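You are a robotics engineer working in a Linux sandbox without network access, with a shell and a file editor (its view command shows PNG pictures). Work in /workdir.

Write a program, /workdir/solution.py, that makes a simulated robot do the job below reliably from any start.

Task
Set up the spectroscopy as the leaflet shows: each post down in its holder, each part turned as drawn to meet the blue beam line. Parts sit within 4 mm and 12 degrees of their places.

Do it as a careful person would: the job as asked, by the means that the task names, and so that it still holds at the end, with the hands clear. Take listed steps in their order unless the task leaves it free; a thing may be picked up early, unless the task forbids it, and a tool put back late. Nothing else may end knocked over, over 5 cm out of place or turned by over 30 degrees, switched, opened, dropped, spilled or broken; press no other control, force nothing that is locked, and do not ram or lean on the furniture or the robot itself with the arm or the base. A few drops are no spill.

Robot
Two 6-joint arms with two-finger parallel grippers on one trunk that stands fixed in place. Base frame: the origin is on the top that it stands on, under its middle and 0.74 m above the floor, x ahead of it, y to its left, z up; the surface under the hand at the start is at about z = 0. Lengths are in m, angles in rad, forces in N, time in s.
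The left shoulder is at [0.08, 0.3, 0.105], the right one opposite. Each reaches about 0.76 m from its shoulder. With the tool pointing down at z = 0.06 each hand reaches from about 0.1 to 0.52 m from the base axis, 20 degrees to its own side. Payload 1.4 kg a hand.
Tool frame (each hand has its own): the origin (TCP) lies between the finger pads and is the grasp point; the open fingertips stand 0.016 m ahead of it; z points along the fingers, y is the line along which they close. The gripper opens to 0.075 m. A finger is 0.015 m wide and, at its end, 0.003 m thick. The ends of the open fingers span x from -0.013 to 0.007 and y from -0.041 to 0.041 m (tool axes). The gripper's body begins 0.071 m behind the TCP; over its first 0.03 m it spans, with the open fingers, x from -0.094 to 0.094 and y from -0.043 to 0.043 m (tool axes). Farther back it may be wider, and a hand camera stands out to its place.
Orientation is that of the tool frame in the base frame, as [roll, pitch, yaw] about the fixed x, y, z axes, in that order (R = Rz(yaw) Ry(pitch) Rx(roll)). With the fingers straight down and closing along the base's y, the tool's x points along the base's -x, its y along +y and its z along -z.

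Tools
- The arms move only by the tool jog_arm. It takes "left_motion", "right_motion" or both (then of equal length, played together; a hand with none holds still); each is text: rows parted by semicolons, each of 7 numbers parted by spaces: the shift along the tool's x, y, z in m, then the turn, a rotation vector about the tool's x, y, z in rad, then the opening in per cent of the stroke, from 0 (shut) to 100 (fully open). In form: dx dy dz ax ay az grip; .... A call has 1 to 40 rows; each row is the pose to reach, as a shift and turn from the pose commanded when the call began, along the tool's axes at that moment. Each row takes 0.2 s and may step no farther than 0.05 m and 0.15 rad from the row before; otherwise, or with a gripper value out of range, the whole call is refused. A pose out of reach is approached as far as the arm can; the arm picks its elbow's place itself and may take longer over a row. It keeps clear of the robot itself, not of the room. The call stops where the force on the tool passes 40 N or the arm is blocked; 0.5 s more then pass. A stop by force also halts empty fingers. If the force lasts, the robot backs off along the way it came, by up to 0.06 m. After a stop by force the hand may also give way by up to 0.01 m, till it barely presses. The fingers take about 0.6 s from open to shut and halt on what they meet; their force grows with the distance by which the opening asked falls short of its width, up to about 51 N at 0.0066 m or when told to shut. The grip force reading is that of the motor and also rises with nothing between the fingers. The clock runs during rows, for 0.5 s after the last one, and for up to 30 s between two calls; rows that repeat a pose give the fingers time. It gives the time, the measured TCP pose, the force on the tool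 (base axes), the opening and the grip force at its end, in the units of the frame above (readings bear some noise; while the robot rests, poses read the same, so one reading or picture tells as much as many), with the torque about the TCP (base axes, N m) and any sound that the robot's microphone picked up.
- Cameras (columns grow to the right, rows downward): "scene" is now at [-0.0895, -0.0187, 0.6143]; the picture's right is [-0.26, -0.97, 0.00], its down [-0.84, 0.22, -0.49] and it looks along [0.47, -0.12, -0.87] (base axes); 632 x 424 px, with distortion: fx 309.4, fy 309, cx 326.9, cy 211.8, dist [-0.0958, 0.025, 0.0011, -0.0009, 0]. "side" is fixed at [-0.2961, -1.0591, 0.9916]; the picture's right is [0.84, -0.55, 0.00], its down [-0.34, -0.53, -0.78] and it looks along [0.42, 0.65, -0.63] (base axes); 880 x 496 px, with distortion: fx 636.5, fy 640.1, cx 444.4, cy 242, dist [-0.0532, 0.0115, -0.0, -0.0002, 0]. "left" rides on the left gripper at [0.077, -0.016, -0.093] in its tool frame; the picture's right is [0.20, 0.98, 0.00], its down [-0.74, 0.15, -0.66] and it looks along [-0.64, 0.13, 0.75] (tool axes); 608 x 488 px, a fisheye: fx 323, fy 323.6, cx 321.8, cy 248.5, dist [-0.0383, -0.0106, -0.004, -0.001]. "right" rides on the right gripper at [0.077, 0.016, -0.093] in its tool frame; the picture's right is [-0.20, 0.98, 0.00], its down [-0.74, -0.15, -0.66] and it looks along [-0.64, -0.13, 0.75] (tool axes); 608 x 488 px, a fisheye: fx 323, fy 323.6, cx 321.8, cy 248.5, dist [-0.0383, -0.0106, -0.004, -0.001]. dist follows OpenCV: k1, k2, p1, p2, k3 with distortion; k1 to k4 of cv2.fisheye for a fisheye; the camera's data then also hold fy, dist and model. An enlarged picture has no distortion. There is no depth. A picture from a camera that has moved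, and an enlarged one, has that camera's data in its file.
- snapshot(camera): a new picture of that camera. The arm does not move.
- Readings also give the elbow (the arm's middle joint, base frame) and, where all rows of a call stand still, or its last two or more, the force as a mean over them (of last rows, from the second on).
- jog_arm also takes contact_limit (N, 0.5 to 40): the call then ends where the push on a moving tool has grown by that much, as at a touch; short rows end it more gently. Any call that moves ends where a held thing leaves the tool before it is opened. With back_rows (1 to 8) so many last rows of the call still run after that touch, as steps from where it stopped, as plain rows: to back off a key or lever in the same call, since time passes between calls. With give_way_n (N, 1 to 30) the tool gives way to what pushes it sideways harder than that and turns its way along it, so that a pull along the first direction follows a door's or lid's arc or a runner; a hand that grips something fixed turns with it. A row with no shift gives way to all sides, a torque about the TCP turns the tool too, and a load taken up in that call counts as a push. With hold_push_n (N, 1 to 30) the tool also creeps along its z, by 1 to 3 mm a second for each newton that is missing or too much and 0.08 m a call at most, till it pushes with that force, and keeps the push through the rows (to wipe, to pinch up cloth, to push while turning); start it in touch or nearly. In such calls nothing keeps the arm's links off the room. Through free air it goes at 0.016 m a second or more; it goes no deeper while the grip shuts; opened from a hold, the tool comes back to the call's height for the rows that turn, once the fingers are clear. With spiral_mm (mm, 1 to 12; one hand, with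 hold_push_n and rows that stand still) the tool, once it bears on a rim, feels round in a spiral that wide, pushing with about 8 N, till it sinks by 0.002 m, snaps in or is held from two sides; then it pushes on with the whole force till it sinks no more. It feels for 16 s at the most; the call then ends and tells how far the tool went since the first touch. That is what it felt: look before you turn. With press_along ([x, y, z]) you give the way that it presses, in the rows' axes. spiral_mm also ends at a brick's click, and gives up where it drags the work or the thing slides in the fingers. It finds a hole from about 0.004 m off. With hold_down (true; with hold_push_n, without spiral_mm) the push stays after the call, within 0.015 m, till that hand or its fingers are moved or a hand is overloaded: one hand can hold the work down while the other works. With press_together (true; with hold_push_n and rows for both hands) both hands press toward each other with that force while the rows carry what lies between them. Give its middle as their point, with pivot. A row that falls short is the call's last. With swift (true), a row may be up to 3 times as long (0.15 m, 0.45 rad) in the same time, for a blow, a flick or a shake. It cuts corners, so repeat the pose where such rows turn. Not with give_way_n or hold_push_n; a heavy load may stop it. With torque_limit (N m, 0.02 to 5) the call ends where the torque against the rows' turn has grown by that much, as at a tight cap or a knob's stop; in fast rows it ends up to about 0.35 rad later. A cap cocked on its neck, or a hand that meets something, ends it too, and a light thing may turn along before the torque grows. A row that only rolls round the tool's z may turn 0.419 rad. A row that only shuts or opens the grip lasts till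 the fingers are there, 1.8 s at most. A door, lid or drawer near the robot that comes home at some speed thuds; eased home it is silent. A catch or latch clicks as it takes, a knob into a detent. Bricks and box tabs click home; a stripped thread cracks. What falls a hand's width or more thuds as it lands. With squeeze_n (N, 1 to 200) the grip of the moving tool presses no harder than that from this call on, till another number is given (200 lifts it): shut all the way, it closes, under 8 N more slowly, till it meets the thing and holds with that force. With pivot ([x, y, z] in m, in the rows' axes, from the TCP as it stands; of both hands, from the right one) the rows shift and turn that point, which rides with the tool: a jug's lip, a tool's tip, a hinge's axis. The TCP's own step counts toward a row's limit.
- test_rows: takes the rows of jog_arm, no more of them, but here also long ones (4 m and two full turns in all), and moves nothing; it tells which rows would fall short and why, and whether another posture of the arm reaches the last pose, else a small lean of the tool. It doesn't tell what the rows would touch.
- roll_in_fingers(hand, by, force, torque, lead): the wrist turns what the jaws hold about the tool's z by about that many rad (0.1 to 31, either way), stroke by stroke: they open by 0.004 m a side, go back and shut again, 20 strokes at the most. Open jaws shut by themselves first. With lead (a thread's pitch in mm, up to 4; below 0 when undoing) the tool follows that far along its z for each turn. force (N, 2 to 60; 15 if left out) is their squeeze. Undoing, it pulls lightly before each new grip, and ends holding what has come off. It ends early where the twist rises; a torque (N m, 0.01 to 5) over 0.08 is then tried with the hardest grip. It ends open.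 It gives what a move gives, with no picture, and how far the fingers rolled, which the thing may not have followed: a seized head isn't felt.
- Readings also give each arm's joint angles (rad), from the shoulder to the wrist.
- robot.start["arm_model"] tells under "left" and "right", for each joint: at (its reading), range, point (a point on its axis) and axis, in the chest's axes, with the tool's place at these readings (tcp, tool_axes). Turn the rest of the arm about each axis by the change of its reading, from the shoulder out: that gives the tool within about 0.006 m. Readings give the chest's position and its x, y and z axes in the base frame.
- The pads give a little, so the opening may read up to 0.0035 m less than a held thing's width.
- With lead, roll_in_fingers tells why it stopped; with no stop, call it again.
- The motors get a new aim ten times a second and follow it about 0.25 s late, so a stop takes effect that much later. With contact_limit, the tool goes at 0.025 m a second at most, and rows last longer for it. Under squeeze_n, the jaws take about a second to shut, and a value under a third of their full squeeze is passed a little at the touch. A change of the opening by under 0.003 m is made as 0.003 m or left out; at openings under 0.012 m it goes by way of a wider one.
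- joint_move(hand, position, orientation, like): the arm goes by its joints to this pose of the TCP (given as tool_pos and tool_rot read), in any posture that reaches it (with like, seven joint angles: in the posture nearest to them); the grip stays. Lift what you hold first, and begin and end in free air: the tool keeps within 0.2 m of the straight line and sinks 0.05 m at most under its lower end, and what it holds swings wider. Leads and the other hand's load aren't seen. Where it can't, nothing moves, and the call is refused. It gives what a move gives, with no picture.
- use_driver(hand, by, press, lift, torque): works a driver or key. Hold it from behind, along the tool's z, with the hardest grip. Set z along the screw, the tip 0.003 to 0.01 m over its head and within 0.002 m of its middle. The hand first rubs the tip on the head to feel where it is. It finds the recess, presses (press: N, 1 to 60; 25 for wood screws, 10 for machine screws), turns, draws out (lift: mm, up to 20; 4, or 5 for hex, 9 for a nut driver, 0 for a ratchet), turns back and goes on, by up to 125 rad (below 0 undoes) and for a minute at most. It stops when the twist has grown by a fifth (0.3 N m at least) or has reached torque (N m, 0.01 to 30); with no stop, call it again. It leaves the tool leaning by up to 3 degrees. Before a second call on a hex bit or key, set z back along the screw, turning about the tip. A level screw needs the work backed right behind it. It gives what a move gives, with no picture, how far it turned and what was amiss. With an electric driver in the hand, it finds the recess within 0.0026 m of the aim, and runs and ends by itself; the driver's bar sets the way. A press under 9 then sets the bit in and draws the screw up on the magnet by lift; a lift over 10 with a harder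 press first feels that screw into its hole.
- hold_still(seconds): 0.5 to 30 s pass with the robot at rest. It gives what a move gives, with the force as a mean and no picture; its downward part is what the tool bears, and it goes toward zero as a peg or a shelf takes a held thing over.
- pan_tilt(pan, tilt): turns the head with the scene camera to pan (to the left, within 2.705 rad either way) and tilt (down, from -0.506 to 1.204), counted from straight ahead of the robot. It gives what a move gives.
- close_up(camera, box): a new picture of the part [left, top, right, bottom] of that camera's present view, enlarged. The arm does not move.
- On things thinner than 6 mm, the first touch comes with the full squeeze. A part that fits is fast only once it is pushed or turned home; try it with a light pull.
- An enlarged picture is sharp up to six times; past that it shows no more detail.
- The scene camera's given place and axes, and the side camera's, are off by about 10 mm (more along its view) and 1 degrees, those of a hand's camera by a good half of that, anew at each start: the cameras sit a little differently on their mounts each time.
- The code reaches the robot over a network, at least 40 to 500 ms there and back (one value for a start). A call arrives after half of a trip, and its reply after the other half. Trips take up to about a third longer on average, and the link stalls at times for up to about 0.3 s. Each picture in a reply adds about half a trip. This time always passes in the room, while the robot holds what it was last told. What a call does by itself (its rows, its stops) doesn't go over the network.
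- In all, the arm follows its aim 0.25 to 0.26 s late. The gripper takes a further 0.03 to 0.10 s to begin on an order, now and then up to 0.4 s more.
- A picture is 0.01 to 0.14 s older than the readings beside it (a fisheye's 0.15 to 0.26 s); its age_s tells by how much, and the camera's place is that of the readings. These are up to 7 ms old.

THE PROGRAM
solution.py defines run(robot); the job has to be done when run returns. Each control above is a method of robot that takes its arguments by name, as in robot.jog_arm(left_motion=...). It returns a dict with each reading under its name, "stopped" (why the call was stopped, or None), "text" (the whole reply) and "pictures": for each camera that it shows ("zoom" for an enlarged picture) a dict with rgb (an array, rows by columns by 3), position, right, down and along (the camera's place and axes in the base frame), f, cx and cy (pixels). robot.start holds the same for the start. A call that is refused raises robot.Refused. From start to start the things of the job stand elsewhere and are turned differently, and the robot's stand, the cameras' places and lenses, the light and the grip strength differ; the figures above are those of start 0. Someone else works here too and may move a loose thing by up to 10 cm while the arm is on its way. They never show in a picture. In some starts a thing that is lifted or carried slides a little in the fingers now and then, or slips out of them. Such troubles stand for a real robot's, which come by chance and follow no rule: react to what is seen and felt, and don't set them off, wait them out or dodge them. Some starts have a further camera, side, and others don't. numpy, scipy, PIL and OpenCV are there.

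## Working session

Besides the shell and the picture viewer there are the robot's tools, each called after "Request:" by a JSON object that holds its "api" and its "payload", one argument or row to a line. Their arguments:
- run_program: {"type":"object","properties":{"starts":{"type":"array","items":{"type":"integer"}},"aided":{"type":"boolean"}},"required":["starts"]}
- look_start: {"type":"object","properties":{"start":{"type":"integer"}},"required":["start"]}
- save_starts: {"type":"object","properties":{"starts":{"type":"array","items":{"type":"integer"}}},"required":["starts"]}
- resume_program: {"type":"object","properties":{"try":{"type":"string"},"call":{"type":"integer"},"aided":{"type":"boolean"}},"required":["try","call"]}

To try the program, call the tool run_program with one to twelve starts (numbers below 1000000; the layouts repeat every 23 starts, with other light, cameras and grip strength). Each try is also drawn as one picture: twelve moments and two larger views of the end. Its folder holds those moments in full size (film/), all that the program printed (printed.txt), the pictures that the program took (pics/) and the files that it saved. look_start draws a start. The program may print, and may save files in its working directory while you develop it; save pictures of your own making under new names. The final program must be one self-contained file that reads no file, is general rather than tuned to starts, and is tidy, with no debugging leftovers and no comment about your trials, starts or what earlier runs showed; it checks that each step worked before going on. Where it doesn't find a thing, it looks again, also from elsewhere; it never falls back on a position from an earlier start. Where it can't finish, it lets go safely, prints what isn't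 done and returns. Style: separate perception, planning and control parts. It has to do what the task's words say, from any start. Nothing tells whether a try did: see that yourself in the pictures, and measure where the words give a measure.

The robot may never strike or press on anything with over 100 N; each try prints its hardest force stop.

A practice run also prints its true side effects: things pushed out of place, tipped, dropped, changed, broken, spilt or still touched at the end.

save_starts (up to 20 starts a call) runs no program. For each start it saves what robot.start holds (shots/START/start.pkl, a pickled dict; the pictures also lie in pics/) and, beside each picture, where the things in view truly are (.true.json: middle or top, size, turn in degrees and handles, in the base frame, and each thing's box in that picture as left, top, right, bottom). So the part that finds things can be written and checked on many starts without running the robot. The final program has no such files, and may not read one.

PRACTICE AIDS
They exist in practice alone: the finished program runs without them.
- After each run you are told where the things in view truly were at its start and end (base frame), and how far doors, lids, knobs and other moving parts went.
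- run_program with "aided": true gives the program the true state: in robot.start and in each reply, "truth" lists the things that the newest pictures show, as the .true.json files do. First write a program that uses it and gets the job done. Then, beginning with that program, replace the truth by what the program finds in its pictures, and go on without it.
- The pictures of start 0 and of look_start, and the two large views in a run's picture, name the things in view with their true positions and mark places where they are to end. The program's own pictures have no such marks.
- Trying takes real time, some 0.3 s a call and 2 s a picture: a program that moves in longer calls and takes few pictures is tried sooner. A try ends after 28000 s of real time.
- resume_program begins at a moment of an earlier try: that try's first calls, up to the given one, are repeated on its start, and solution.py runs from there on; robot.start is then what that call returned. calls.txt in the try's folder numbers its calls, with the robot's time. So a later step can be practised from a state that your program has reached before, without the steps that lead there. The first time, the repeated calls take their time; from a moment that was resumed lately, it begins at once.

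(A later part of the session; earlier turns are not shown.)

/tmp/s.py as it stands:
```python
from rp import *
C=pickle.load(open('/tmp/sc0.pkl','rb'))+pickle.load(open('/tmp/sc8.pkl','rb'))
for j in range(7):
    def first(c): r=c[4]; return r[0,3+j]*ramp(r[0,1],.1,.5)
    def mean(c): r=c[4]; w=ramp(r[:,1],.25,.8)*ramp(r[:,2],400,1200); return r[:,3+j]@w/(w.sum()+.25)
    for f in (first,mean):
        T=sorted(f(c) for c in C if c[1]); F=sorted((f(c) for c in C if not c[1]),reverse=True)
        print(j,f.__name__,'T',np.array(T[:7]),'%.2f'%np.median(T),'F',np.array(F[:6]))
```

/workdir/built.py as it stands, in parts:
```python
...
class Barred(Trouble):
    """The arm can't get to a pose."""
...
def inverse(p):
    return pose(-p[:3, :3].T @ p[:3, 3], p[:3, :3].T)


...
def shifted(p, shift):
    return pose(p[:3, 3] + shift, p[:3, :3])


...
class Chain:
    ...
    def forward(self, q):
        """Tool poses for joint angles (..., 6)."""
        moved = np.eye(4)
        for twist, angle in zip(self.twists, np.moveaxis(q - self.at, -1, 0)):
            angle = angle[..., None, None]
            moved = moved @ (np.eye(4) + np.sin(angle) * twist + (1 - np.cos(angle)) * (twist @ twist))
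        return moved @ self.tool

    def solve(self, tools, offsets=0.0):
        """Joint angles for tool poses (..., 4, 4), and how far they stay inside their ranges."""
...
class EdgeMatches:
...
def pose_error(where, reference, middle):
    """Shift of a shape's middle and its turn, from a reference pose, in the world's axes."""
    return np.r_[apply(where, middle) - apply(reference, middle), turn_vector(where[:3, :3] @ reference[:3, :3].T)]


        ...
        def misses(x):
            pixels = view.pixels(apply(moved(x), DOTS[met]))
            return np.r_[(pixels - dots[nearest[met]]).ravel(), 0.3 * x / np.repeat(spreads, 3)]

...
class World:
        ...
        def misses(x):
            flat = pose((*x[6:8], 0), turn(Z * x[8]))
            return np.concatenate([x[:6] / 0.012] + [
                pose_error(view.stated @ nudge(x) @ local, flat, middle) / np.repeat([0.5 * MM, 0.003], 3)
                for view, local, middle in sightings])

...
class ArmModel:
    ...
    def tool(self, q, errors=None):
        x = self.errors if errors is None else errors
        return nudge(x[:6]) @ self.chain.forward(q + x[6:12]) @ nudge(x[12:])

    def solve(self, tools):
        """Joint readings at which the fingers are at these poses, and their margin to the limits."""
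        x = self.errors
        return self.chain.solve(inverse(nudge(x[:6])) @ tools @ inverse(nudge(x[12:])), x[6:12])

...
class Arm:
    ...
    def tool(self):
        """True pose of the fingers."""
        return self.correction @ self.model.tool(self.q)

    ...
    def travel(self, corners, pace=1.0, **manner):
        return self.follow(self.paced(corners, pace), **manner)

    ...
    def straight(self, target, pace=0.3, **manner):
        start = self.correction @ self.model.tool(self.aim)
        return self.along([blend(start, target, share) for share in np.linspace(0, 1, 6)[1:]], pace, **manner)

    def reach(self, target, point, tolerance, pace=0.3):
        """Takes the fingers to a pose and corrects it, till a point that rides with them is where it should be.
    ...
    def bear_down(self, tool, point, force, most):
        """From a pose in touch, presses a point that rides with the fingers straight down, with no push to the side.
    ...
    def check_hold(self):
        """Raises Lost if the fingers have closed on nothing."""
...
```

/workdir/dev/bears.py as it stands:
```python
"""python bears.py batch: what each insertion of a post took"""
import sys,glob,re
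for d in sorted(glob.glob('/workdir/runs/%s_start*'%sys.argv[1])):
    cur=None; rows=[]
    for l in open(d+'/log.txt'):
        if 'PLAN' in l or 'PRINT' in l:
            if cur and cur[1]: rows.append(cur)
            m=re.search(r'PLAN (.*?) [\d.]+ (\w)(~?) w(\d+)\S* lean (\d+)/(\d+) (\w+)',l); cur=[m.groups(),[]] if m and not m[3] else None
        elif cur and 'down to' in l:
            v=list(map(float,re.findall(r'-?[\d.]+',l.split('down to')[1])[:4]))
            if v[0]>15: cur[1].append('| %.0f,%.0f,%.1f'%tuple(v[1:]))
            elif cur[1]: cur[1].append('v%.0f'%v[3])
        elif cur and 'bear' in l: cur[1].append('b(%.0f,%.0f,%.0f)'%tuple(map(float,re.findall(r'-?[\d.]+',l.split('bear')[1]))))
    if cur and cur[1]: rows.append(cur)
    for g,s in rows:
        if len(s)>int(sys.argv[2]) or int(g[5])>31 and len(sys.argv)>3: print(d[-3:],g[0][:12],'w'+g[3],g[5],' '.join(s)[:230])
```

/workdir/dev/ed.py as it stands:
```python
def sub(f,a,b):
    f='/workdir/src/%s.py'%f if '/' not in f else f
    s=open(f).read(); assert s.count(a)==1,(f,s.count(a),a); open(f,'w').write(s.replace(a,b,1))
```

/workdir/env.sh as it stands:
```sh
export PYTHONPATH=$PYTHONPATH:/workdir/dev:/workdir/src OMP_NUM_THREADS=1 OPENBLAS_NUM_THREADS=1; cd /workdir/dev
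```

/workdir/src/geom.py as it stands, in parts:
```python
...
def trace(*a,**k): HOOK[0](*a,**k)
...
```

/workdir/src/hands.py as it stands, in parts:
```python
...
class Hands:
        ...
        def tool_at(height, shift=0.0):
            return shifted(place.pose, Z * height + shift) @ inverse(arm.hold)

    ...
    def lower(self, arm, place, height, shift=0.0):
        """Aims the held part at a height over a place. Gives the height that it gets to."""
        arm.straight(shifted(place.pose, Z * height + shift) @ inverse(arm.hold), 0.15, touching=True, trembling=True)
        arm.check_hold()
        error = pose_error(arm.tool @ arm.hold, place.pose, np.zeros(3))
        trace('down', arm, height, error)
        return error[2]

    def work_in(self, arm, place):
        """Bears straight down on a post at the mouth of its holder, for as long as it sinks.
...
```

```bash
cd /workdir; cat src/scout.py
```

```text
from goals import *
#--
# ======================================================================
# Control: moving about, and looking
# ======================================================================

HEAD_SWEEP = ((0.0, 0.0), (0.5, 0.32), (0.9, 0.64), (-0.5, -0.32), (-0.9, -0.64))
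SEEN = 0.22


class Scout:
    """Takes the arms and the head round to build up and correct the picture of the table."""

    def __init__(self, robot):
        self.robot, self.head_error = robot, np.eye(4)
        self.arms = [Arm(robot, side) for side in ("left", "right")]
        self.world = World([arm.chain.base for arm in self.arms])
        self.random, self.missed, self.board_confirmed = np.random.default_rng(1), set(), False

    def other(self, arm):
        return self.arms[self.arms[0] is arm]

    def space(self, arm, ignored=(), carriers=()):
        return Space(self.world, arm, self.other(arm), ignored, carriers)

    def go(self, arm, q, carriers=()):
        """Takes an arm to the joint angles by a free path, with the other arm out of the way."""
        if q is not PARK:
            self.park(self.other(arm))
        for _ in range(3):
            if arm.travel(self.space(arm, carriers=carriers).route(q, self.random), calm=q is not PARK):
                arm.correction = np.eye(4)
                return
            arm.check_hold()
        raise Trouble("the arm was stopped on its way")

    def tour(self, arm, target, distances, count):
        """Takes the hand's camera to viewpoints round a target; yields at each one that it gets to."""
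        postures = self.space(arm).viewpoints(target, distances, count, self.random)
        while postures:
            try:
                self.go(arm, postures.pop(np.argmin(np.abs(np.array(postures) - arm.q).max(1))))
            except Trouble as trouble:
                if isinstance(trouble, Lost):
                    raise
                continue
            yield self.look(arm, target) if arm.model.calibrated else arm.look()

    def park(self, arm):
        if np.abs(arm.q - PARK).max() > 0.15:
            self.go(arm, PARK)

    def head_picture(self, points=None):
        """The scene camera's whole view, or the part of it that shows the points, enlarged."""
        if points is None:
            view = self.head_view = View(self.robot.snapshot(camera="scene")["pictures"]["scene"])
        else:
            pixels, size = self.head_view.project(points), np.array(self.head_view.size)
            half = size * np.clip((np.ptp(pixels, axis=0) / size).max(), 1 / 6, 0.99) / 2
            middle = np.clip((pixels.min(0) + pixels.max(0)) / 2, half, size - half)
            box = [int(value) for value in np.r_[middle - half, middle + half]]
            view = View(self.robot.close_up(camera="scene", box=box)["pictures"]["zoom"])
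        view.pose = view.stated @ self.head_error
        return view

    def head_standpoint(self, area):
        """Whole and enlarged views of an area from the head, with the robot's own parts that block them."""
        for arm in self.arms:
            self.park(arm)
        views, corners = [], np.array([(a * 0.13, b * 0.19, z) for a in SIGNS for b in SIGNS for z in (0, 0.1)])
        for pan, y in HEAD_SWEEP:
            if area[1][0] - 0.16 < y < area[1][1] + 0.16:
                self.robot.pan_tilt(pan=pan, tilt=1.0)
                views.append(self.head_picture())
                views += [self.head_picture(corners + (x, y, 0)) for x in (0.12, 0.34, 0.56)
                          if area[0][0] - 0.12 < x < area[0][1] + 0.12]
        return views, [np.concatenate([POLE_BALLS[:8]] + [arm.balls() for arm in self.arms])]

    def hand_standpoint(self, arm, view):
        return [view], arm.fingers() + [np.r_[POLE_BALLS, self.other(arm).balls(), arm_balls(arm.chain, arm.q)[:13]]]

    def find_board(self, views, blockers, turns, area):
        score, board = find_fixture(views, BOARD, "black", turns, area, 9 * MM, blockers, 0.02)
        if score < 0.25:
            raise Trouble("the breadboard was not found")
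        return board

    def survey(self):
        """Finds the board, calibrates the cameras and the arms on it, and finds everything else."""
        for arm in self.arms:
            for corners in ([arm.q - np.eye(6)[1] * 0.5, PARK], [PARK], [PARK]):
                if arm.travel(corners, calm=False):
                    break
        head = views, blockers = self.head_standpoint(self.world.area)
        board = self.find_board(views[::4], blockers, spins(60), ((0.1, 0.52), (-0.48, 0.48)))
        self.head_error, board = calibrate_head(views, board, blockers)
        self.world.put_board(board)
        find_fixtures(self.world, views, blockers[0])
        find_missing(self.world, [head], [head], 0, self.world.area)
        standpoints = [head]
        for arm in sorted(self.arms, key=lambda arm: -np.linalg.norm(arm.chain.base - board[:3, 3])):
            standpoints += self.calibrate(arm)
        self.search(standpoints)
        self.world.trodden = [part.centre[:2] for part in self.world.parts]

    def calibrate(self, arm):
        """Looks at the board from several postures to learn the errors of an arm and its camera."""
        world, shots = self.world, []
        for _ in range(3):
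            shots += [(view, arm.q) for view in self.tour(arm, world.board[:3, 3], (0.22, 0.32), 6)]
            if not shots:
                continue
            arm.model.camera = camera_from_fingers([shot[0] for shot in shots], arm.width, arm.model.stated_camera)
            arm.model.sightings = []
            for view, q in shots:
                view.pose = arm.model.tool(q) @ arm.model.camera
                if fit := sight_board(view, world.board, arm.fingers(arm.model.tool(q))):
                    arm.model.learn(q, world.board @ inverse(fit[0]), apply(world.board, fit[1]))
            if len(arm.model.sightings) >= 4:
                break
        else:
            raise Trouble(f"the {arm.side} arm could not be calibrated")
        trace('calibrated', arm)
        arm.model.calibrated = True
        for view, q in shots:
            view.pose = arm.model.tool(q) @ arm.model.camera
        parked = np.r_[POLE_BALLS, self.other(arm).balls(PARK)]
        return [([view], arm.fingers(arm.model.tool(q)) + [parked]) for view, q in shots]

    def search(self, standpoints, near=()):
        """Looks for the missing parts: where they may be, then all over, and in more and more ways."""
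        world, hints, visited = self.world, [], []
        for thoroughness in (0, 1):
            hints += find_missing(world, standpoints[:1], standpoints, thoroughness, world.area)
        sweep = [(arm.chain.base + (x, out * np.sign(arm.chain.base[1]), 0.03), 0.2)
                 for arm in sorted(self.arms, key=lambda arm: -np.abs(arm.q - PARK).max())
                 for x, out in ((0.12, 0.0), (0.1, 0.2), (0.45, 0.15), (0.48, -0.15))]
        spots = [(point, 0.13) for point in near]
        while missing_kinds(world) and len(visited) < 20:
            hints = [(score, part) for score, part in hints if part.kind in dict(missing_kinds(world))
                     and all(np.linalg.norm(part.centre - spot) > 0.03 for spot in visited)]
            score, part = max(hints, key=lambda hint: hint[0], default=(0, None))
            if not spots and not sweep and score < 0.08:
                break
            spot, reach = (spots.pop() if spots else (part.centre, 0.04) if score > 0.08 + 0.02 * len(visited)
                           or not sweep else sweep.pop(0))
            visited.append(spot)
            arm = min(self.arms, key=lambda arm: np.linalg.norm(arm.chain.base - spot))
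            fresh = [self.hand_standpoint(arm, view) for view in self.tour(arm, spot, (0.17, 0.28), 2)]
            standpoints += fresh
            for thoroughness in range(2 + (reach < 0.15)):
                hints += find_missing(world, fresh, standpoints, thoroughness, area_round(spot, reach, world.area))
        find_missing(world, standpoints[:1] + standpoints[:0:-2], standpoints, 2, world.area)
        trace('world', self, standpoints)

    def nearest_arm(self, point):
        """The arm to look at a point with: the nearer one, or the one that is out already."""
        return max(self.arms, key=lambda arm: min(np.abs(arm.q - PARK).max(), 0.2) - (arm.held is not None)
                   - np.linalg.norm(arm.chain.base - point))

    def find_near(self, part):
        """Looks from several sides at where a part was, and at its seat. Tells whether it is there."""
        world, arm = self.world, self.nearest_arm(part.centre)
        views = [self.hand_standpoint(arm, view) for view in self.tour(arm, part.centre, (0.14, 0.2), 3)]
        starts = [part.pose] + [goal.pose for name in STEPS if name == part.kind.name and not part.kind.has_post
                                for goal in goals_of(world, name)[:1]]
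        shift = 0.7 * MM if all(view.on_dots for (view,), _ in views) else 3 * MM
        world.parts.remove(part)
        finds = []
        for (view,), blockers in views:
            for start in starts:
                guess = Thing(part.shape, start, part.kind)
                guess.information = belief(start, 4 * MM, 0.1)[1]
                guess = refit(view, guess, world.things() + blockers, shift)[2]
                finds.append(credit(world, shaken(view, guess, world.things() + blockers)[1], views, shift))
        world.parts.append(part)
        share, weight, again = max(finds, key=lambda find: find[0], default=(0, 0, part))
        trace('review', part, again, share, weight)
        if share < SEEN + 0.03 or weight < 0.9:
            return False
        part.pose, part.information = again.pose, again.information
        set_line_right(world, part, views, shift)
        return True

    def find_again(self, gone):
        """Looks for a part that is not where it was, and for any other that has left its place with it."""
        world = self.world
        if gone in self.on_board() and self.find_near(gone):
            return
        world.parts.remove(gone)
        head, doubted = self.head_standpoint(world.area), [gone]
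        for part in [part for part in world.parts if not part.held]:
            share, weight, _ = credit(world, part, [head])
            if weight > 0.5 and share < 0.12:
                world.parts.remove(part)
                doubted.append(part)
        self.search([head], [part.centre * (1, 1, 0) + 0.03 * Z for part in doubted])
        for part in doubted[1:]:
            if part.kind in dict(missing_kinds(world)) and not overlaps(world, part, world.parts):
                world.parts.append(part)

    def look_again(self, parts, mistrusting):
        """Checks parts from near by, and searches for what is missing; if mistrusting, also for more of their kind."""
        world, gone = self.world, [part for part in parts if not self.find_near(part)]
        world.parts, world.doubted = [part for part in world.parts if part not in gone], parts * mistrusting
        try:
            if missing_kinds(world):
                self.search([self.head_standpoint(world.area)], [part.centre for part in gone])
        finally:
            world.doubted = []

    def find_board_again(self):
        """Finds the board anew from the head. If it has moved, the parts on it have gone along."""
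        world, before, self.board_confirmed = self.world, self.world.board, True
        views, blockers = self.head_standpoint(area_round(before[:3, 3], 0.15))
        turns = [before[:3, :3] @ turn(Z * angle) for angle in np.arange(-0.8, 0.81, 0.1)]
        seen = self.find_board(views, blockers, turns, area_round(before[:3, 3], 0.13))
        fits = [(view, sight_board(view, seen, blockers)) for view in views if view.lens]
        boards = [flattened(view.pose @ fit[0]) for view, fit in fits if fit]
        trace('boards', [gap(board, before) for board in boards])
        if boards and all(np.any(np.array(gap(board, before)) > (4 * MM, 0.02)) for board in boards):
            for part in self.on_board():
                part.pose = boards[0] @ inverse(before) @ part.pose
            world.put_board(boards[0])

    def on_board(self):
        back = inverse(self.world.board)
        return [part for part in self.world.parts
                if not part.held and np.all(np.abs(apply(back, part.centre)[:2]) < PLATE.high[:2])]

    def look(self, arm, point, learning=False):
        """A picture from the hand. Dots of the board near the point correct the hand's pose."""
        view, board = arm.look(), self.world.board
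        near = np.linalg.norm((point - board[:3, 3])[:2]) < 0.2
        fit = fit_dots(view, board, 6 * MM, 5, (3 * MM, 0.004)) if near else None
        if fit:
            camera = board @ inverse(fit[0])
            if learning:
                arm.model.learn(arm.q, camera, apply(board, fit[1]))
            trace('dots', arm, camera, point)
            arm.correction = camera @ inverse(arm.model.tool(arm.q) @ arm.model.camera)
            view.pose = camera
        view.on_dots = bool(fit)
        return view

    def check_board(self, arm, view):
        """Raises BoardInDoubt if a picture from the hand shows neither dots nor holders where they should be."""
        if view.on_dots or self.board_confirmed:
            return
        things = self.world.things() + arm.fingers()
        sights = np.array([likeness(view, HOLDER, holder.pose, [thing for thing in things if thing is not holder])
                           for holder in self.world.holders])
        scores = sights[sights[:, 1] > 0.4, 0]
        trace('holders', view.on_dots, scores)
        if len(scores) > 1 and scores.max() < 0.25:
            raise BoardInDoubt("the breadboard is not seen where it was")

    def inspect(self, arm, part, shift):
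        """Fits a part and its neighbours anew from the hand. Where no dots tell the hand's pose, they do."""
        world, view = self.world, self.look(arm, part.centre)
        blockers, settled = self.hand_standpoint(arm, view)[1], self.on_board()
        if part in settled:
            self.check_board(arm, view)
        set_line_right(world, part, [([view], blockers)], shift)
        near = [thing for thing in world.parts + world.stands if thing is part or thing not in settled
                and np.linalg.norm(thing.centre - part.centre) < 0.07 + thing.shape.radius + part.shape.radius]
        fits = {thing: refit(view, thing, world.things(but=[thing]) + blockers,
                             0.7 * MM if view.on_dots and thing in settled else shift) for thing in near}
        moves = [again.centre - thing.centre for thing, (score, in_sight, again) in fits.items()
                 if score > 0.3 and in_sight > 0.4]
        back = pose(-np.median(moves, axis=0) if moves and not view.on_dots else 0)
        trace('registered', back, len(moves))
        arm.correction, view.pose = back @ arm.correction, back @ view.pose
        for thing in sorted(set(near) - set(world.stands), key=lambda thing: thing is not part):
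            score, in_sight, again = fits[thing]
            again.pose = back @ again.pose
            if thing is part and score < 0.35:
                score, again = shaken(view, again, world.things(but=[part]) + blockers)
            if thing not in settled and (score < 0.33 if thing is part else score < 0.1 and in_sight > 0.7):
                elsewhere = self.seek_nearby(view, thing, blockers)
                near_by = gap(elsewhere[1].pose, again.pose)[0] < thing.shape.radius
                score, again = elsewhere if elsewhere[0] > score + (0.05 if near_by else 0.2) else (score, again)
            trace('update' if thing is part or gap(again.pose, thing.pose)[0] > 0.01 else 'skip', view, thing, again, score, in_sight)
            if score > (SEEN if thing is part else 0.3) and (thing is part or in_sight > 0.4):
                thing.pose, thing.information = again.pose, again.information
            elif thing is part or (score < 0.1 and in_sight > 0.7 and thing.kind not in self.missed):
                self.missed.add(thing.kind)
                raise Lost(thing, "is not where it was")

    def seek_nearby(self, view, part, blockers):
        """The best score of a part round where it was, lessened for being only one view's, and the part there."""
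        world, finds = self.world, [(0.0, part)]
        world.parts.remove(part)
        for thoroughness in (0, 1):
            found = search_parts(world, [view], part.kind, 1, blockers, area_round(part.centre, 0.12), thoroughness)
            finds += [(0.85 * score, grounded(world, again)) for score, again in found[:1]
                      if score > 0.35 + 0.12 * thoroughness]
            if len(finds) > 1:
                break
        world.parts.append(part)
        return max(finds, key=lambda find: find[0])

    def review(self):
        """Looks at the parts on the board from several sides, and notes how each one stands."""
        world, arm, standpoints = self.world, self.nearest_arm(self.world.board[:3, 3]), []
        for view in self.tour(arm, world.board[:3, 3] + 0.07 * Z, (0.19, 0.26), 4):
            self.check_board(arm, view)
            standpoints.append(self.hand_standpoint(arm, view))
        for part in self.on_board():
            part.information, part.seen_in = seated_information(part), None
            set_line_right(world, part, standpoints, 0.7 * MM)
            share, weight, again = credit(world, part, standpoints, 0.7 * MM)
            trace('review', part, again, share, weight)
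            if weight > 1.5 and share < 0.12:
                return self.find_again(part)
            part.pose = again.pose
            if weight < 1.2 and not world.riders(part):
                self.find_near(part)
```

```bash
cd /workdir; . ./env.sh; cat ed.py; cat lg.sh; cat tracer.py | head -120
```

```text
def sub(f,a,b):
    f='/workdir/src/%s.py'%f if '/' not in f else f
    s=open(f).read(); assert s.count(a)==1,(f,s.count(a),a); open(f,'w').write(s.replace(a,b,1))
#!/bin/bash
# lg.sh run from-pattern lines : log without moves
grep -v " mv \|cand\|calshot\|dots\|registered\|holders" /workdir/runs/$1/log.txt | grep -A ${3:-30} -m1 "$2" | cut -c1-${W:-150}
"""dev logging behind the trace() hook; the log goes to log.txt in the run's folder"""
import time,pickle,os
from job import *
np.set_printoptions(precision=1,suppress=True,linewidth=200)
T0=time.time(); F=open('log.txt','w'); N=[0]; CLOCK=[0]; MOVES=[]; ST=[0]
def log(*a): print('[%4.0f %4.0f]'%(time.time()-T0,CLOCK[0]),*a,file=F,flush=True)
def e6(e): return '%s %s'%(e[:3]*1e3,np.degrees(e[3:]))
def packed(view): p=view.__dict__; return {k:(cv2.imencode('.png',p[k])[1] if k=='rgb' else p[k]) for k in('rgb','size','focal','centre','lens','dist','stated','pose')}
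def shot(view,things,tag,extra=None):
    N[0]+=1; name='v%03d_%s'%(N[0],tag.replace(' ',''))
    p=view.__dict__; pickle.dump(({k:(cv2.imencode('.png',p[k])[1] if k=='rgb' else p[k]) for k in('rgb','size','focal','centre','lens','dist','stated','pose')},[(k,w) for k,w in things],extra),open(name+'.pkl','wb')); return name
def dump_world(s,name):
    W=s.world; pickle.dump(dict(board=W.board,stands=[(STANDS.index(t.shape),t.pose) for t in W.stands],leaflet=[t.pose for t in W.leaflet],parts=[(p.kind.name,p.pose) for p in W.parts],models=[(a.model.errors,a.model.camera) for a in s.arms]),open(name,'wb'))
def describe(t):
    T=t.target; return '%s%s w%d/%d/%d lean %d/%d %s'%(t.arm.side[0].upper(),'~' if t.swing is not None else '',t.grasp.width*1e3,t.openings[0]*1e3,t.openings[1]*1e3,*(np.degrees(np.arccos(-(p.pose@t.grasp.tool)[2,2])) for p in(t.source,T)),'goal' if T.final else 'H%d'%T.holder if T.holder is not None else 'table')
def hook(tag,*a):
    if tag=='move':
        arm,path,leads,r=a; start=arm.aim; pressing=False; arm.force=np.array(r[arm.side+'_force']); CLOCK[0]=r.get('time',0); want=arm.chain.forward(path[-1]); e=pose_error(arm.chain.forward(arm.q),want,np.zeros(3))
        MOVES.append((arm.side,start,arm.lead,np.array(path),np.array(leads),arm.q.copy(),arm.held is not None,arm.force,arm.width))
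        bad=r['stopped'] or 'out of reach' in r['text']
        log('   mv',arm.side[0],len(path),'d %.1f'%(gap(arm.chain.forward(start),want)[0]*1e3),'err',e6(e),'F',arm.force,'w %.1f'%(arm.width*1e3),'P' if pressing else '',('!! %s | %s'%(r['stopped'],[l for l in r['text'].split('\n') if 'reach' in l or 'stop' in l.lower()])) if bad else '',[l for l in r['text'].split('\n') if 'sound' in l.lower() or 'heard' in l] or '')
    elif tag=='cand': log('  cand',a[0],a[1],'%.2f %.2f w%.1f'%a[2:5],a[5].centre*1e3)
    elif tag=='fixture': log('  fixture %.2f'%a[0],None if a[1] is None else a[1][:2,3]*1e3)
    elif tag=='calshot': log('  calshot %.2f'%a[0])
    elif tag=='calibrated':
        m=a[0].model; log('calibrated',a[0].side,m.errors*1e3,(m.camera-m.stated_camera)[:3,3]*1e3)
        log('    res',np.array([np.linalg.norm(pose_error(m.tool(q)@m.camera,c,p)[:3]) for q,c,p in m.sightings])*1e3)
    elif tag=='world':
        s=a[0]
        if not os.path.exists('standpoints.pkl'): pickle.dump([([packed(v) for v in vs],[b if not isinstance(b,Thing) else (1 if b.shape is FINGERS[1] else -1,b.pose) for b in bs]) for vs,bs in a[1]],open('standpoints.pkl','wb'))
        dump_world(s,'world%d.pkl'%N[0]); log('world',len(s.world.stands),len(s.world.leaflet),[(k.name,c) for k,c in missing_kinds(s.world)])
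        for p in s.world.parts: log('    ',p.kind.name,p.centre*1e3,p.pose[2,:3],round(np.degrees(heading(p.pose))))
    elif tag=='dots': arm,cam,point=a; log('  dots',e6(pose_error(cam,arm.tool@arm.model.camera,apply(inverse(cam),point))))
    elif tag=='update':
        v,p,g,sc,ins=a; log('  update',p.kind.name,'%.2f sight %.2f'%(sc,ins),e6(pose_error(g.pose,p.pose,p.shape.middle)),'at',g.centre*1e3,shot(v,[(p.kind.name,g.pose)],p.kind.name))
    elif tag=='closed': arm,p,g,t=a; log(' closed',p.kind.name,'width %.1f of %.1f'%(arm.width*1e3,g.width*1e3),e6(pose_error(arm.tool,t,PAD)))
    elif tag=='line': log('  line',np.argmax(a[0]),np.round(a[0]*100).astype(int))
    elif tag=='steady': ST[0]=a[0]
    elif tag=='inhand':
        arm,v,w,f,sc=a; log('  inhand %.2f %.2f'%(ST[0],sc)+' SLID'*f,e6(pose_error(inverse(arm.tool)@w,arm.hold,arm.held.shape.middle)),shot(v,[(arm.held.kind.name,w)],'held',(arm.tool,arm.width,arm.hold)))
    elif tag=='down': log(' down to %.1f'%(a[1]*1e3),e6(a[2]),'F',a[0].force)
    elif tag=='plan':
        log('PLAN',a[0],'%.1f'%a[1][0],', '.join(map(describe,a[1][2])))
    elif tag=='permits':
        if 'short' in a[0]: log('   refused',a[0][a[0].index('('):][:90])
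    elif tag=='route':
        if a[1]>.001 or a[0]>16: log('   route',a[0],'lack %.1f'%(a[1]*1e3))
    elif tag=='registered':
        if np.abs(a[0][:3,3]).max()>0: log('  registered',a[0][:3,3]*1e3,a[1])
    elif tag=='holders': log('  holders',a[0],np.round(a[1]*100).astype(int))
    elif tag=='review': log('  review',a[0].kind.name,'%.2f w%.1f'%a[2:4],e6(pose_error(a[1].pose,a[0].pose,a[0].shape.middle)))
    elif tag=='skip': pass
    elif tag=='error': import traceback; log('ERROR',traceback.format_exc())
    else: log(tag,*a)
HOOK[0]=hook
def finish(): import resource; log('RSS',resource.getrusage(0).ru_maxrss//1024,'CPU',round(time.process_time())); pickle.dump(MOVES,open('moves.pkl','wb'))
```

```bash
cd /workdir; . ./env.sh; python bears.py 030 3 x | head -70
```

```text
113 end mirror w40 15 | 1,3,29.7 b(1,3,30) | 0,-1,20.7 v2
113 back mirror w50 60 | 0,-4,31.6 b(0,-4,31) | -1,1,26.9 b(-7,11,13)
113 back mirror w50 65 | -3,0,33.3 b(-8,5,28) b(-13,11,17)
113 back mirror w50 66 | 2,-3,31.5 b(2,-3,31) | -0,2,26.3 b(-5,10,15)
113 back mirror w50 65 | 0,0,29.8 b(-2,10,18)
113 back mirror w50 60 | 0,-2,28.4 b(-1,-1,28) b(-1,-1,28) | -1,-0,28.7 b(-2,0,26) b(-2,0,21) v2
113 front mirror w50 45 | -0,0,26.6 b(-1,-1,22) v-1
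115 cradle w15 60 | 1,-2,29.7 b(-0,1,25) b(-1,1,22) v0
115 back mirror w44 45 | 1,0,28.1 b(1,2,22) v0
115 front mirror w50 45 | -1,1,26.9 b(-1,-0,21) v-0
115 iris w12 45 | 1,-2,27.6 b(0,-2,26) b(0,-2,26) | 2,-2,28.2 b(2,-2,28) b(2,-3,28) | -1,0,28.3 b(0,-1,23) v-1
115 waveplate w15 30 | 1,-0,26.2 b(1,-3,20) v-2 v-2
116 end mirror w50 45 | 0,-0,28.2 b(-2,1,20) v3 v-0
116 back mirror w50 45 | 1,0,30.3 b(1,2,27) b(1,3,24) v0
116 iris w34 30 | 2,0,28.5 b(2,-0,28) | 3,2,28.2 b(2,1,28) | -0,0,23.1 v3 v-2
116 front mirror w50 65 | 0,1,30.1 b(-0,1,30) | -2,2,31.3 b(-3,0,29) b(-2,-0,30) | 1,0,29.3 b(1,-0,28) b(1,0,23) v4 v1
119 end mirror w44 0 | 2,2,30.2 b(-2,1,25) b(-3,1,20) v0
119 back mirror w50 45 | 1,1,31.0 b(-0,-1,28) b(-1,-1,27) | -3,-0,28.6 b(-2,-1,28) b(-2,-1,28) | 2,4,30.6 b(2,3,29) b(2,3,30) | 0,-0,26.7 b(-0,-1,22) v2
119 front mirror w50 45 | 1,1,28.6 b(0,-2,28) b(0,-2,27) b(0,-1,26) | 2,0,28.8 b(3,-1,28) b(4,-1,28) | -1,1,28.7 b(1,-2,22) v0
130 end mirror w50 45 | 1,-1,29.2 b(0,-2,25) b(-0,-2,23) v-0
130 back mirror w50 60 | -0,-0,28.1 b(-0,2,22) v0
130 back mirror w40 30 | 2,-4,28.8 b(1,-4,29) | -0,-0,23.2 v5 v-1
130 front mirror w50 75 | -1,0,27.0 b(-1,-2,19) v0
130 iris w10 15 | 1,-0,27.6 b(0,-1,27) | 3,1,27.8 b(3,0,27) | -2,0,24.7 b(-2,-0,19) v1
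131 end mirror w50 60 | -1,-1,29.9 b(-0,2,23) v-0
131 back mirror w50 45 | 1,2,30.6 b(1,-1,27) b(1,-2,24) v1
131 front mirror w50 45 | 1,2,30.0 b(-2,-0,22) v0
131 detector w36 30 | 2,4,29.1 b(1,3,29) | -1,-0,18.4 v2
131 iris w10 45 | 0,1,25.4 b(-0,1,19) v-1
133 end mirror w50 45 | 1,0,30.3 b(-2,-1,26) b(-2,1,22) v1
133 cradle w36 46 | 1,0,28.9 b(-0,-0,20) v-0
133 back mirror w50 45 | 0,-0,28.4 b(-0,1,23) v-1
133 front mirror w50 45 | -1,-0,28.1 b(-0,-1,22) v0
140 cube table w32 30 | 3,-2,29.7 b(2,-2,30) | 2,-0,29.7 b(3,-0,30) | 0,-4,29.7 b(1,-4,30) | -0,0,22.1 v0
140 back mirror w8 45 | 0,-0,29.5 b(-1,0,23) v3 v1
140 front mirror w50 75 | 0,1,28.6 b(-2,1,27) b(-1,-0,25) b(-1,-1,21) v-1
140 iris w34 15 | -0,-0,21.2 v6 v5 v5
```

```bash
cd /workdir; . ./env.sh; cat > /tmp/e1.py <<'EOF'
from ed import sub
sub('hands','''            if arm.reach(tool_at(above, shift), arm.hold[:3, 3], 0.6 * MM):
                lightly = place.holder is not None and arm.tool[2, 2] > -0.85
                self.lower(arm, place, inside + (MM if lightly else -5.5 * MM) if in_seat else -2.5 * MM, shift)
                if place.holder is not None:
                    self.work_in(arm, place)
            *aside, height = (arm.tool @ arm.hold - place.pose)[:3, 3] - shift
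            if in_seat and np.hypot(*aside) > 8 * MM:
                arm.straight(shifted(arm.tool, Z * (place.lift - height)))
                raise Barred(f"the hand was held up with the {part.kind.name}")
''','''            if arrived := arm.reach(tool_at(above, shift), arm.hold[:3, 3], 0.6 * MM):
                leaning = place.holder is not None and arm.tool[2, 2] > -0.85
                if not leaning or self.lower(arm, place, inside + MM, shift) < inside + 1.8 * MM:
                    self.lower(arm, place, inside - 5.5 * MM if in_seat else -2.5 * MM, shift)
            *aside, height = (arm.tool @ arm.hold - place.pose)[:3, 3] - shift
            if in_seat and np.hypot(*aside) > 8 * MM:
                arm.straight(shifted(arm.tool, Z * (place.lift - height)))
                raise Barred(f"the hand was held up with the {part.kind.name}")
            if arrived and place.holder is not None:
                height = self.work_in(arm, place, shift)
''')
sub('hands','''    def work_in(self, arm, place):
        """Bears straight down on a post at the mouth of its holder, for as long as it sinks.

        Merely to aim lower would push it aside, the more so the more the hand leans."""
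        (depth, inside, _), last = POST_SEAT, np.inf
        for _ in range(4):
            offset = (arm.tool @ arm.hold - place.pose)[:3, 3]
            if not inside - MM < offset[2] < min(depth + 6 * MM, last - 0.5 * MM):
                break
            arm.bear_down(shifted(place.pose, offset) @ inverse(arm.hold), arm.hold[:3, 3], 3.5, 16 * MM)
            arm.check_hold()
            last = offset[2]
            trace('bear', ((arm.tool @ arm.hold - place.pose)[:3, 3] * 1e3).round(1))
''','''    def work_in(self, arm, place, shift):
        """Bears straight down on a post at the mouth of its holder while it sinks. Gives the height that it gets to.

        Merely to aim lower would push it aside, the more so the more the hand leans."""
        (depth, inside, _), last = POST_SEAT, np.inf
        offset = (arm.tool @ arm.hold - place.pose)[:3, 3]
        for _ in range(4):
            sinking = inside - MM < offset[2] < min(depth + 6 * MM, last - 0.5 * MM)
            if not sinking or np.linalg.norm((offset - shift)[:2]) > 5 * MM:
                break
            arm.bear_down(shifted(place.pose, offset) @ inverse(arm.hold), arm.hold[:3, 3], 3.5, 17 * MM)
            arm.check_hold()
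            last, offset = offset[2], (arm.tool @ arm.hold - place.pose)[:3, 3]
            trace('bear', (offset * 1e3).round(1))
        return offset[2]
''')
sub('arm','''        The force is lessened where the arm is so soft that the point, if free, would sink by more than the most."""
        q = self.solve(tool)[0]
        levers = (self.chain.forward(q + 1e-4 * np.eye(6)) - self.chain.forward(q))[:, 2] @ np.r_[point, 1] / 1e-4
        force = min(force, most / (levers ** 2 / STIFFNESS).sum())
        self.travel([q - force * levers / STIFFNESS], 0.15, touching=True, trembling=True)
''','''        The force is lessened where the arm is so soft that the point, if free, would move by more than the most."""
        q = self.solve(tool)[0]
        levers = (self.chain.forward(q + 1e-4 * np.eye(6)) - self.chain.forward(q))[:, :3] @ np.r_[point, 1] / 1e-4
        give = -levers[:, 2] / STIFFNESS
        self.travel([q + give * min(force, most / np.linalg.norm(give @ levers))], 0.15, touching=True, trembling=True)
''')
sub('arm','''        for _ in range(4):
            if not self.straight(target, pace, touching=True):
                return False
            error = pose_error(self.tool, target, point)
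            misses.append(error[:3])
            if np.linalg.norm(misses[0]) > 14 * MM or np.linalg.norm(np.sum(misses[1:], axis=0)) > 6 * MM:
                self.aim = self.aim + corrections
                break
            corrections, self.aim = corrections + self.aim - self.q, self.q
            if np.linalg.norm(error[:3] * (1, 1, 0.6)) < tolerance and np.linalg.norm(error[3:]) < 20 * tolerance:
                break
        return np.linalg.norm(misses[-1]) < max(4 * MM, 2 * tolerance)
''','''        for allowed in tolerance * np.array([1, 1, 1, 1.5, 2.5, 4]):
            if not self.straight(target, pace, touching=True):
                return False
            error = pose_error(self.tool, target, point)
            misses.append(error[:3])
            if np.linalg.norm(misses[0]) > 14 * MM or np.linalg.norm(np.sum(misses[1:], axis=0)) > 7 * MM:
                self.aim = self.aim + corrections
                return np.linalg.norm(misses[-1]) < max(4 * MM, 2 * tolerance)
            corrections, self.aim = corrections + self.aim - self.q, self.q
            if np.linalg.norm(error[:3] * (1, 1, 0.6)) < allowed and np.linalg.norm(error[3:]) < 20 * allowed:
                break
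        return np.linalg.norm(misses[-1]) < max(6 * MM, 2 * tolerance)
''')
EOF
python /tmp/e1.py; grep -n "held up" /workdir/runs/030_*/printed.txt | head -30
```

```text
/workdir/runs/030_start113/printed.txt:1:the hand was held up on its way to the mirror
/workdir/runs/030_start113/printed.txt:2:the hand was held up with the mirror
/workdir/runs/030_start113/printed.txt:3:the hand was held up with the mirror
/workdir/runs/030_start113/printed.txt:4:the hand was held up with the mirror
/workdir/runs/030_start113/printed.txt:5:the hand was held up with the mirror
/workdir/runs/030_start116/printed.txt:2:the hand was held up on its way to the mirror
/workdir/runs/030_start119/printed.txt:1:the hand was held up on its way to the cradle
/workdir/runs/030_start119/printed.txt:3:the hand was held up on its way to the iris
```

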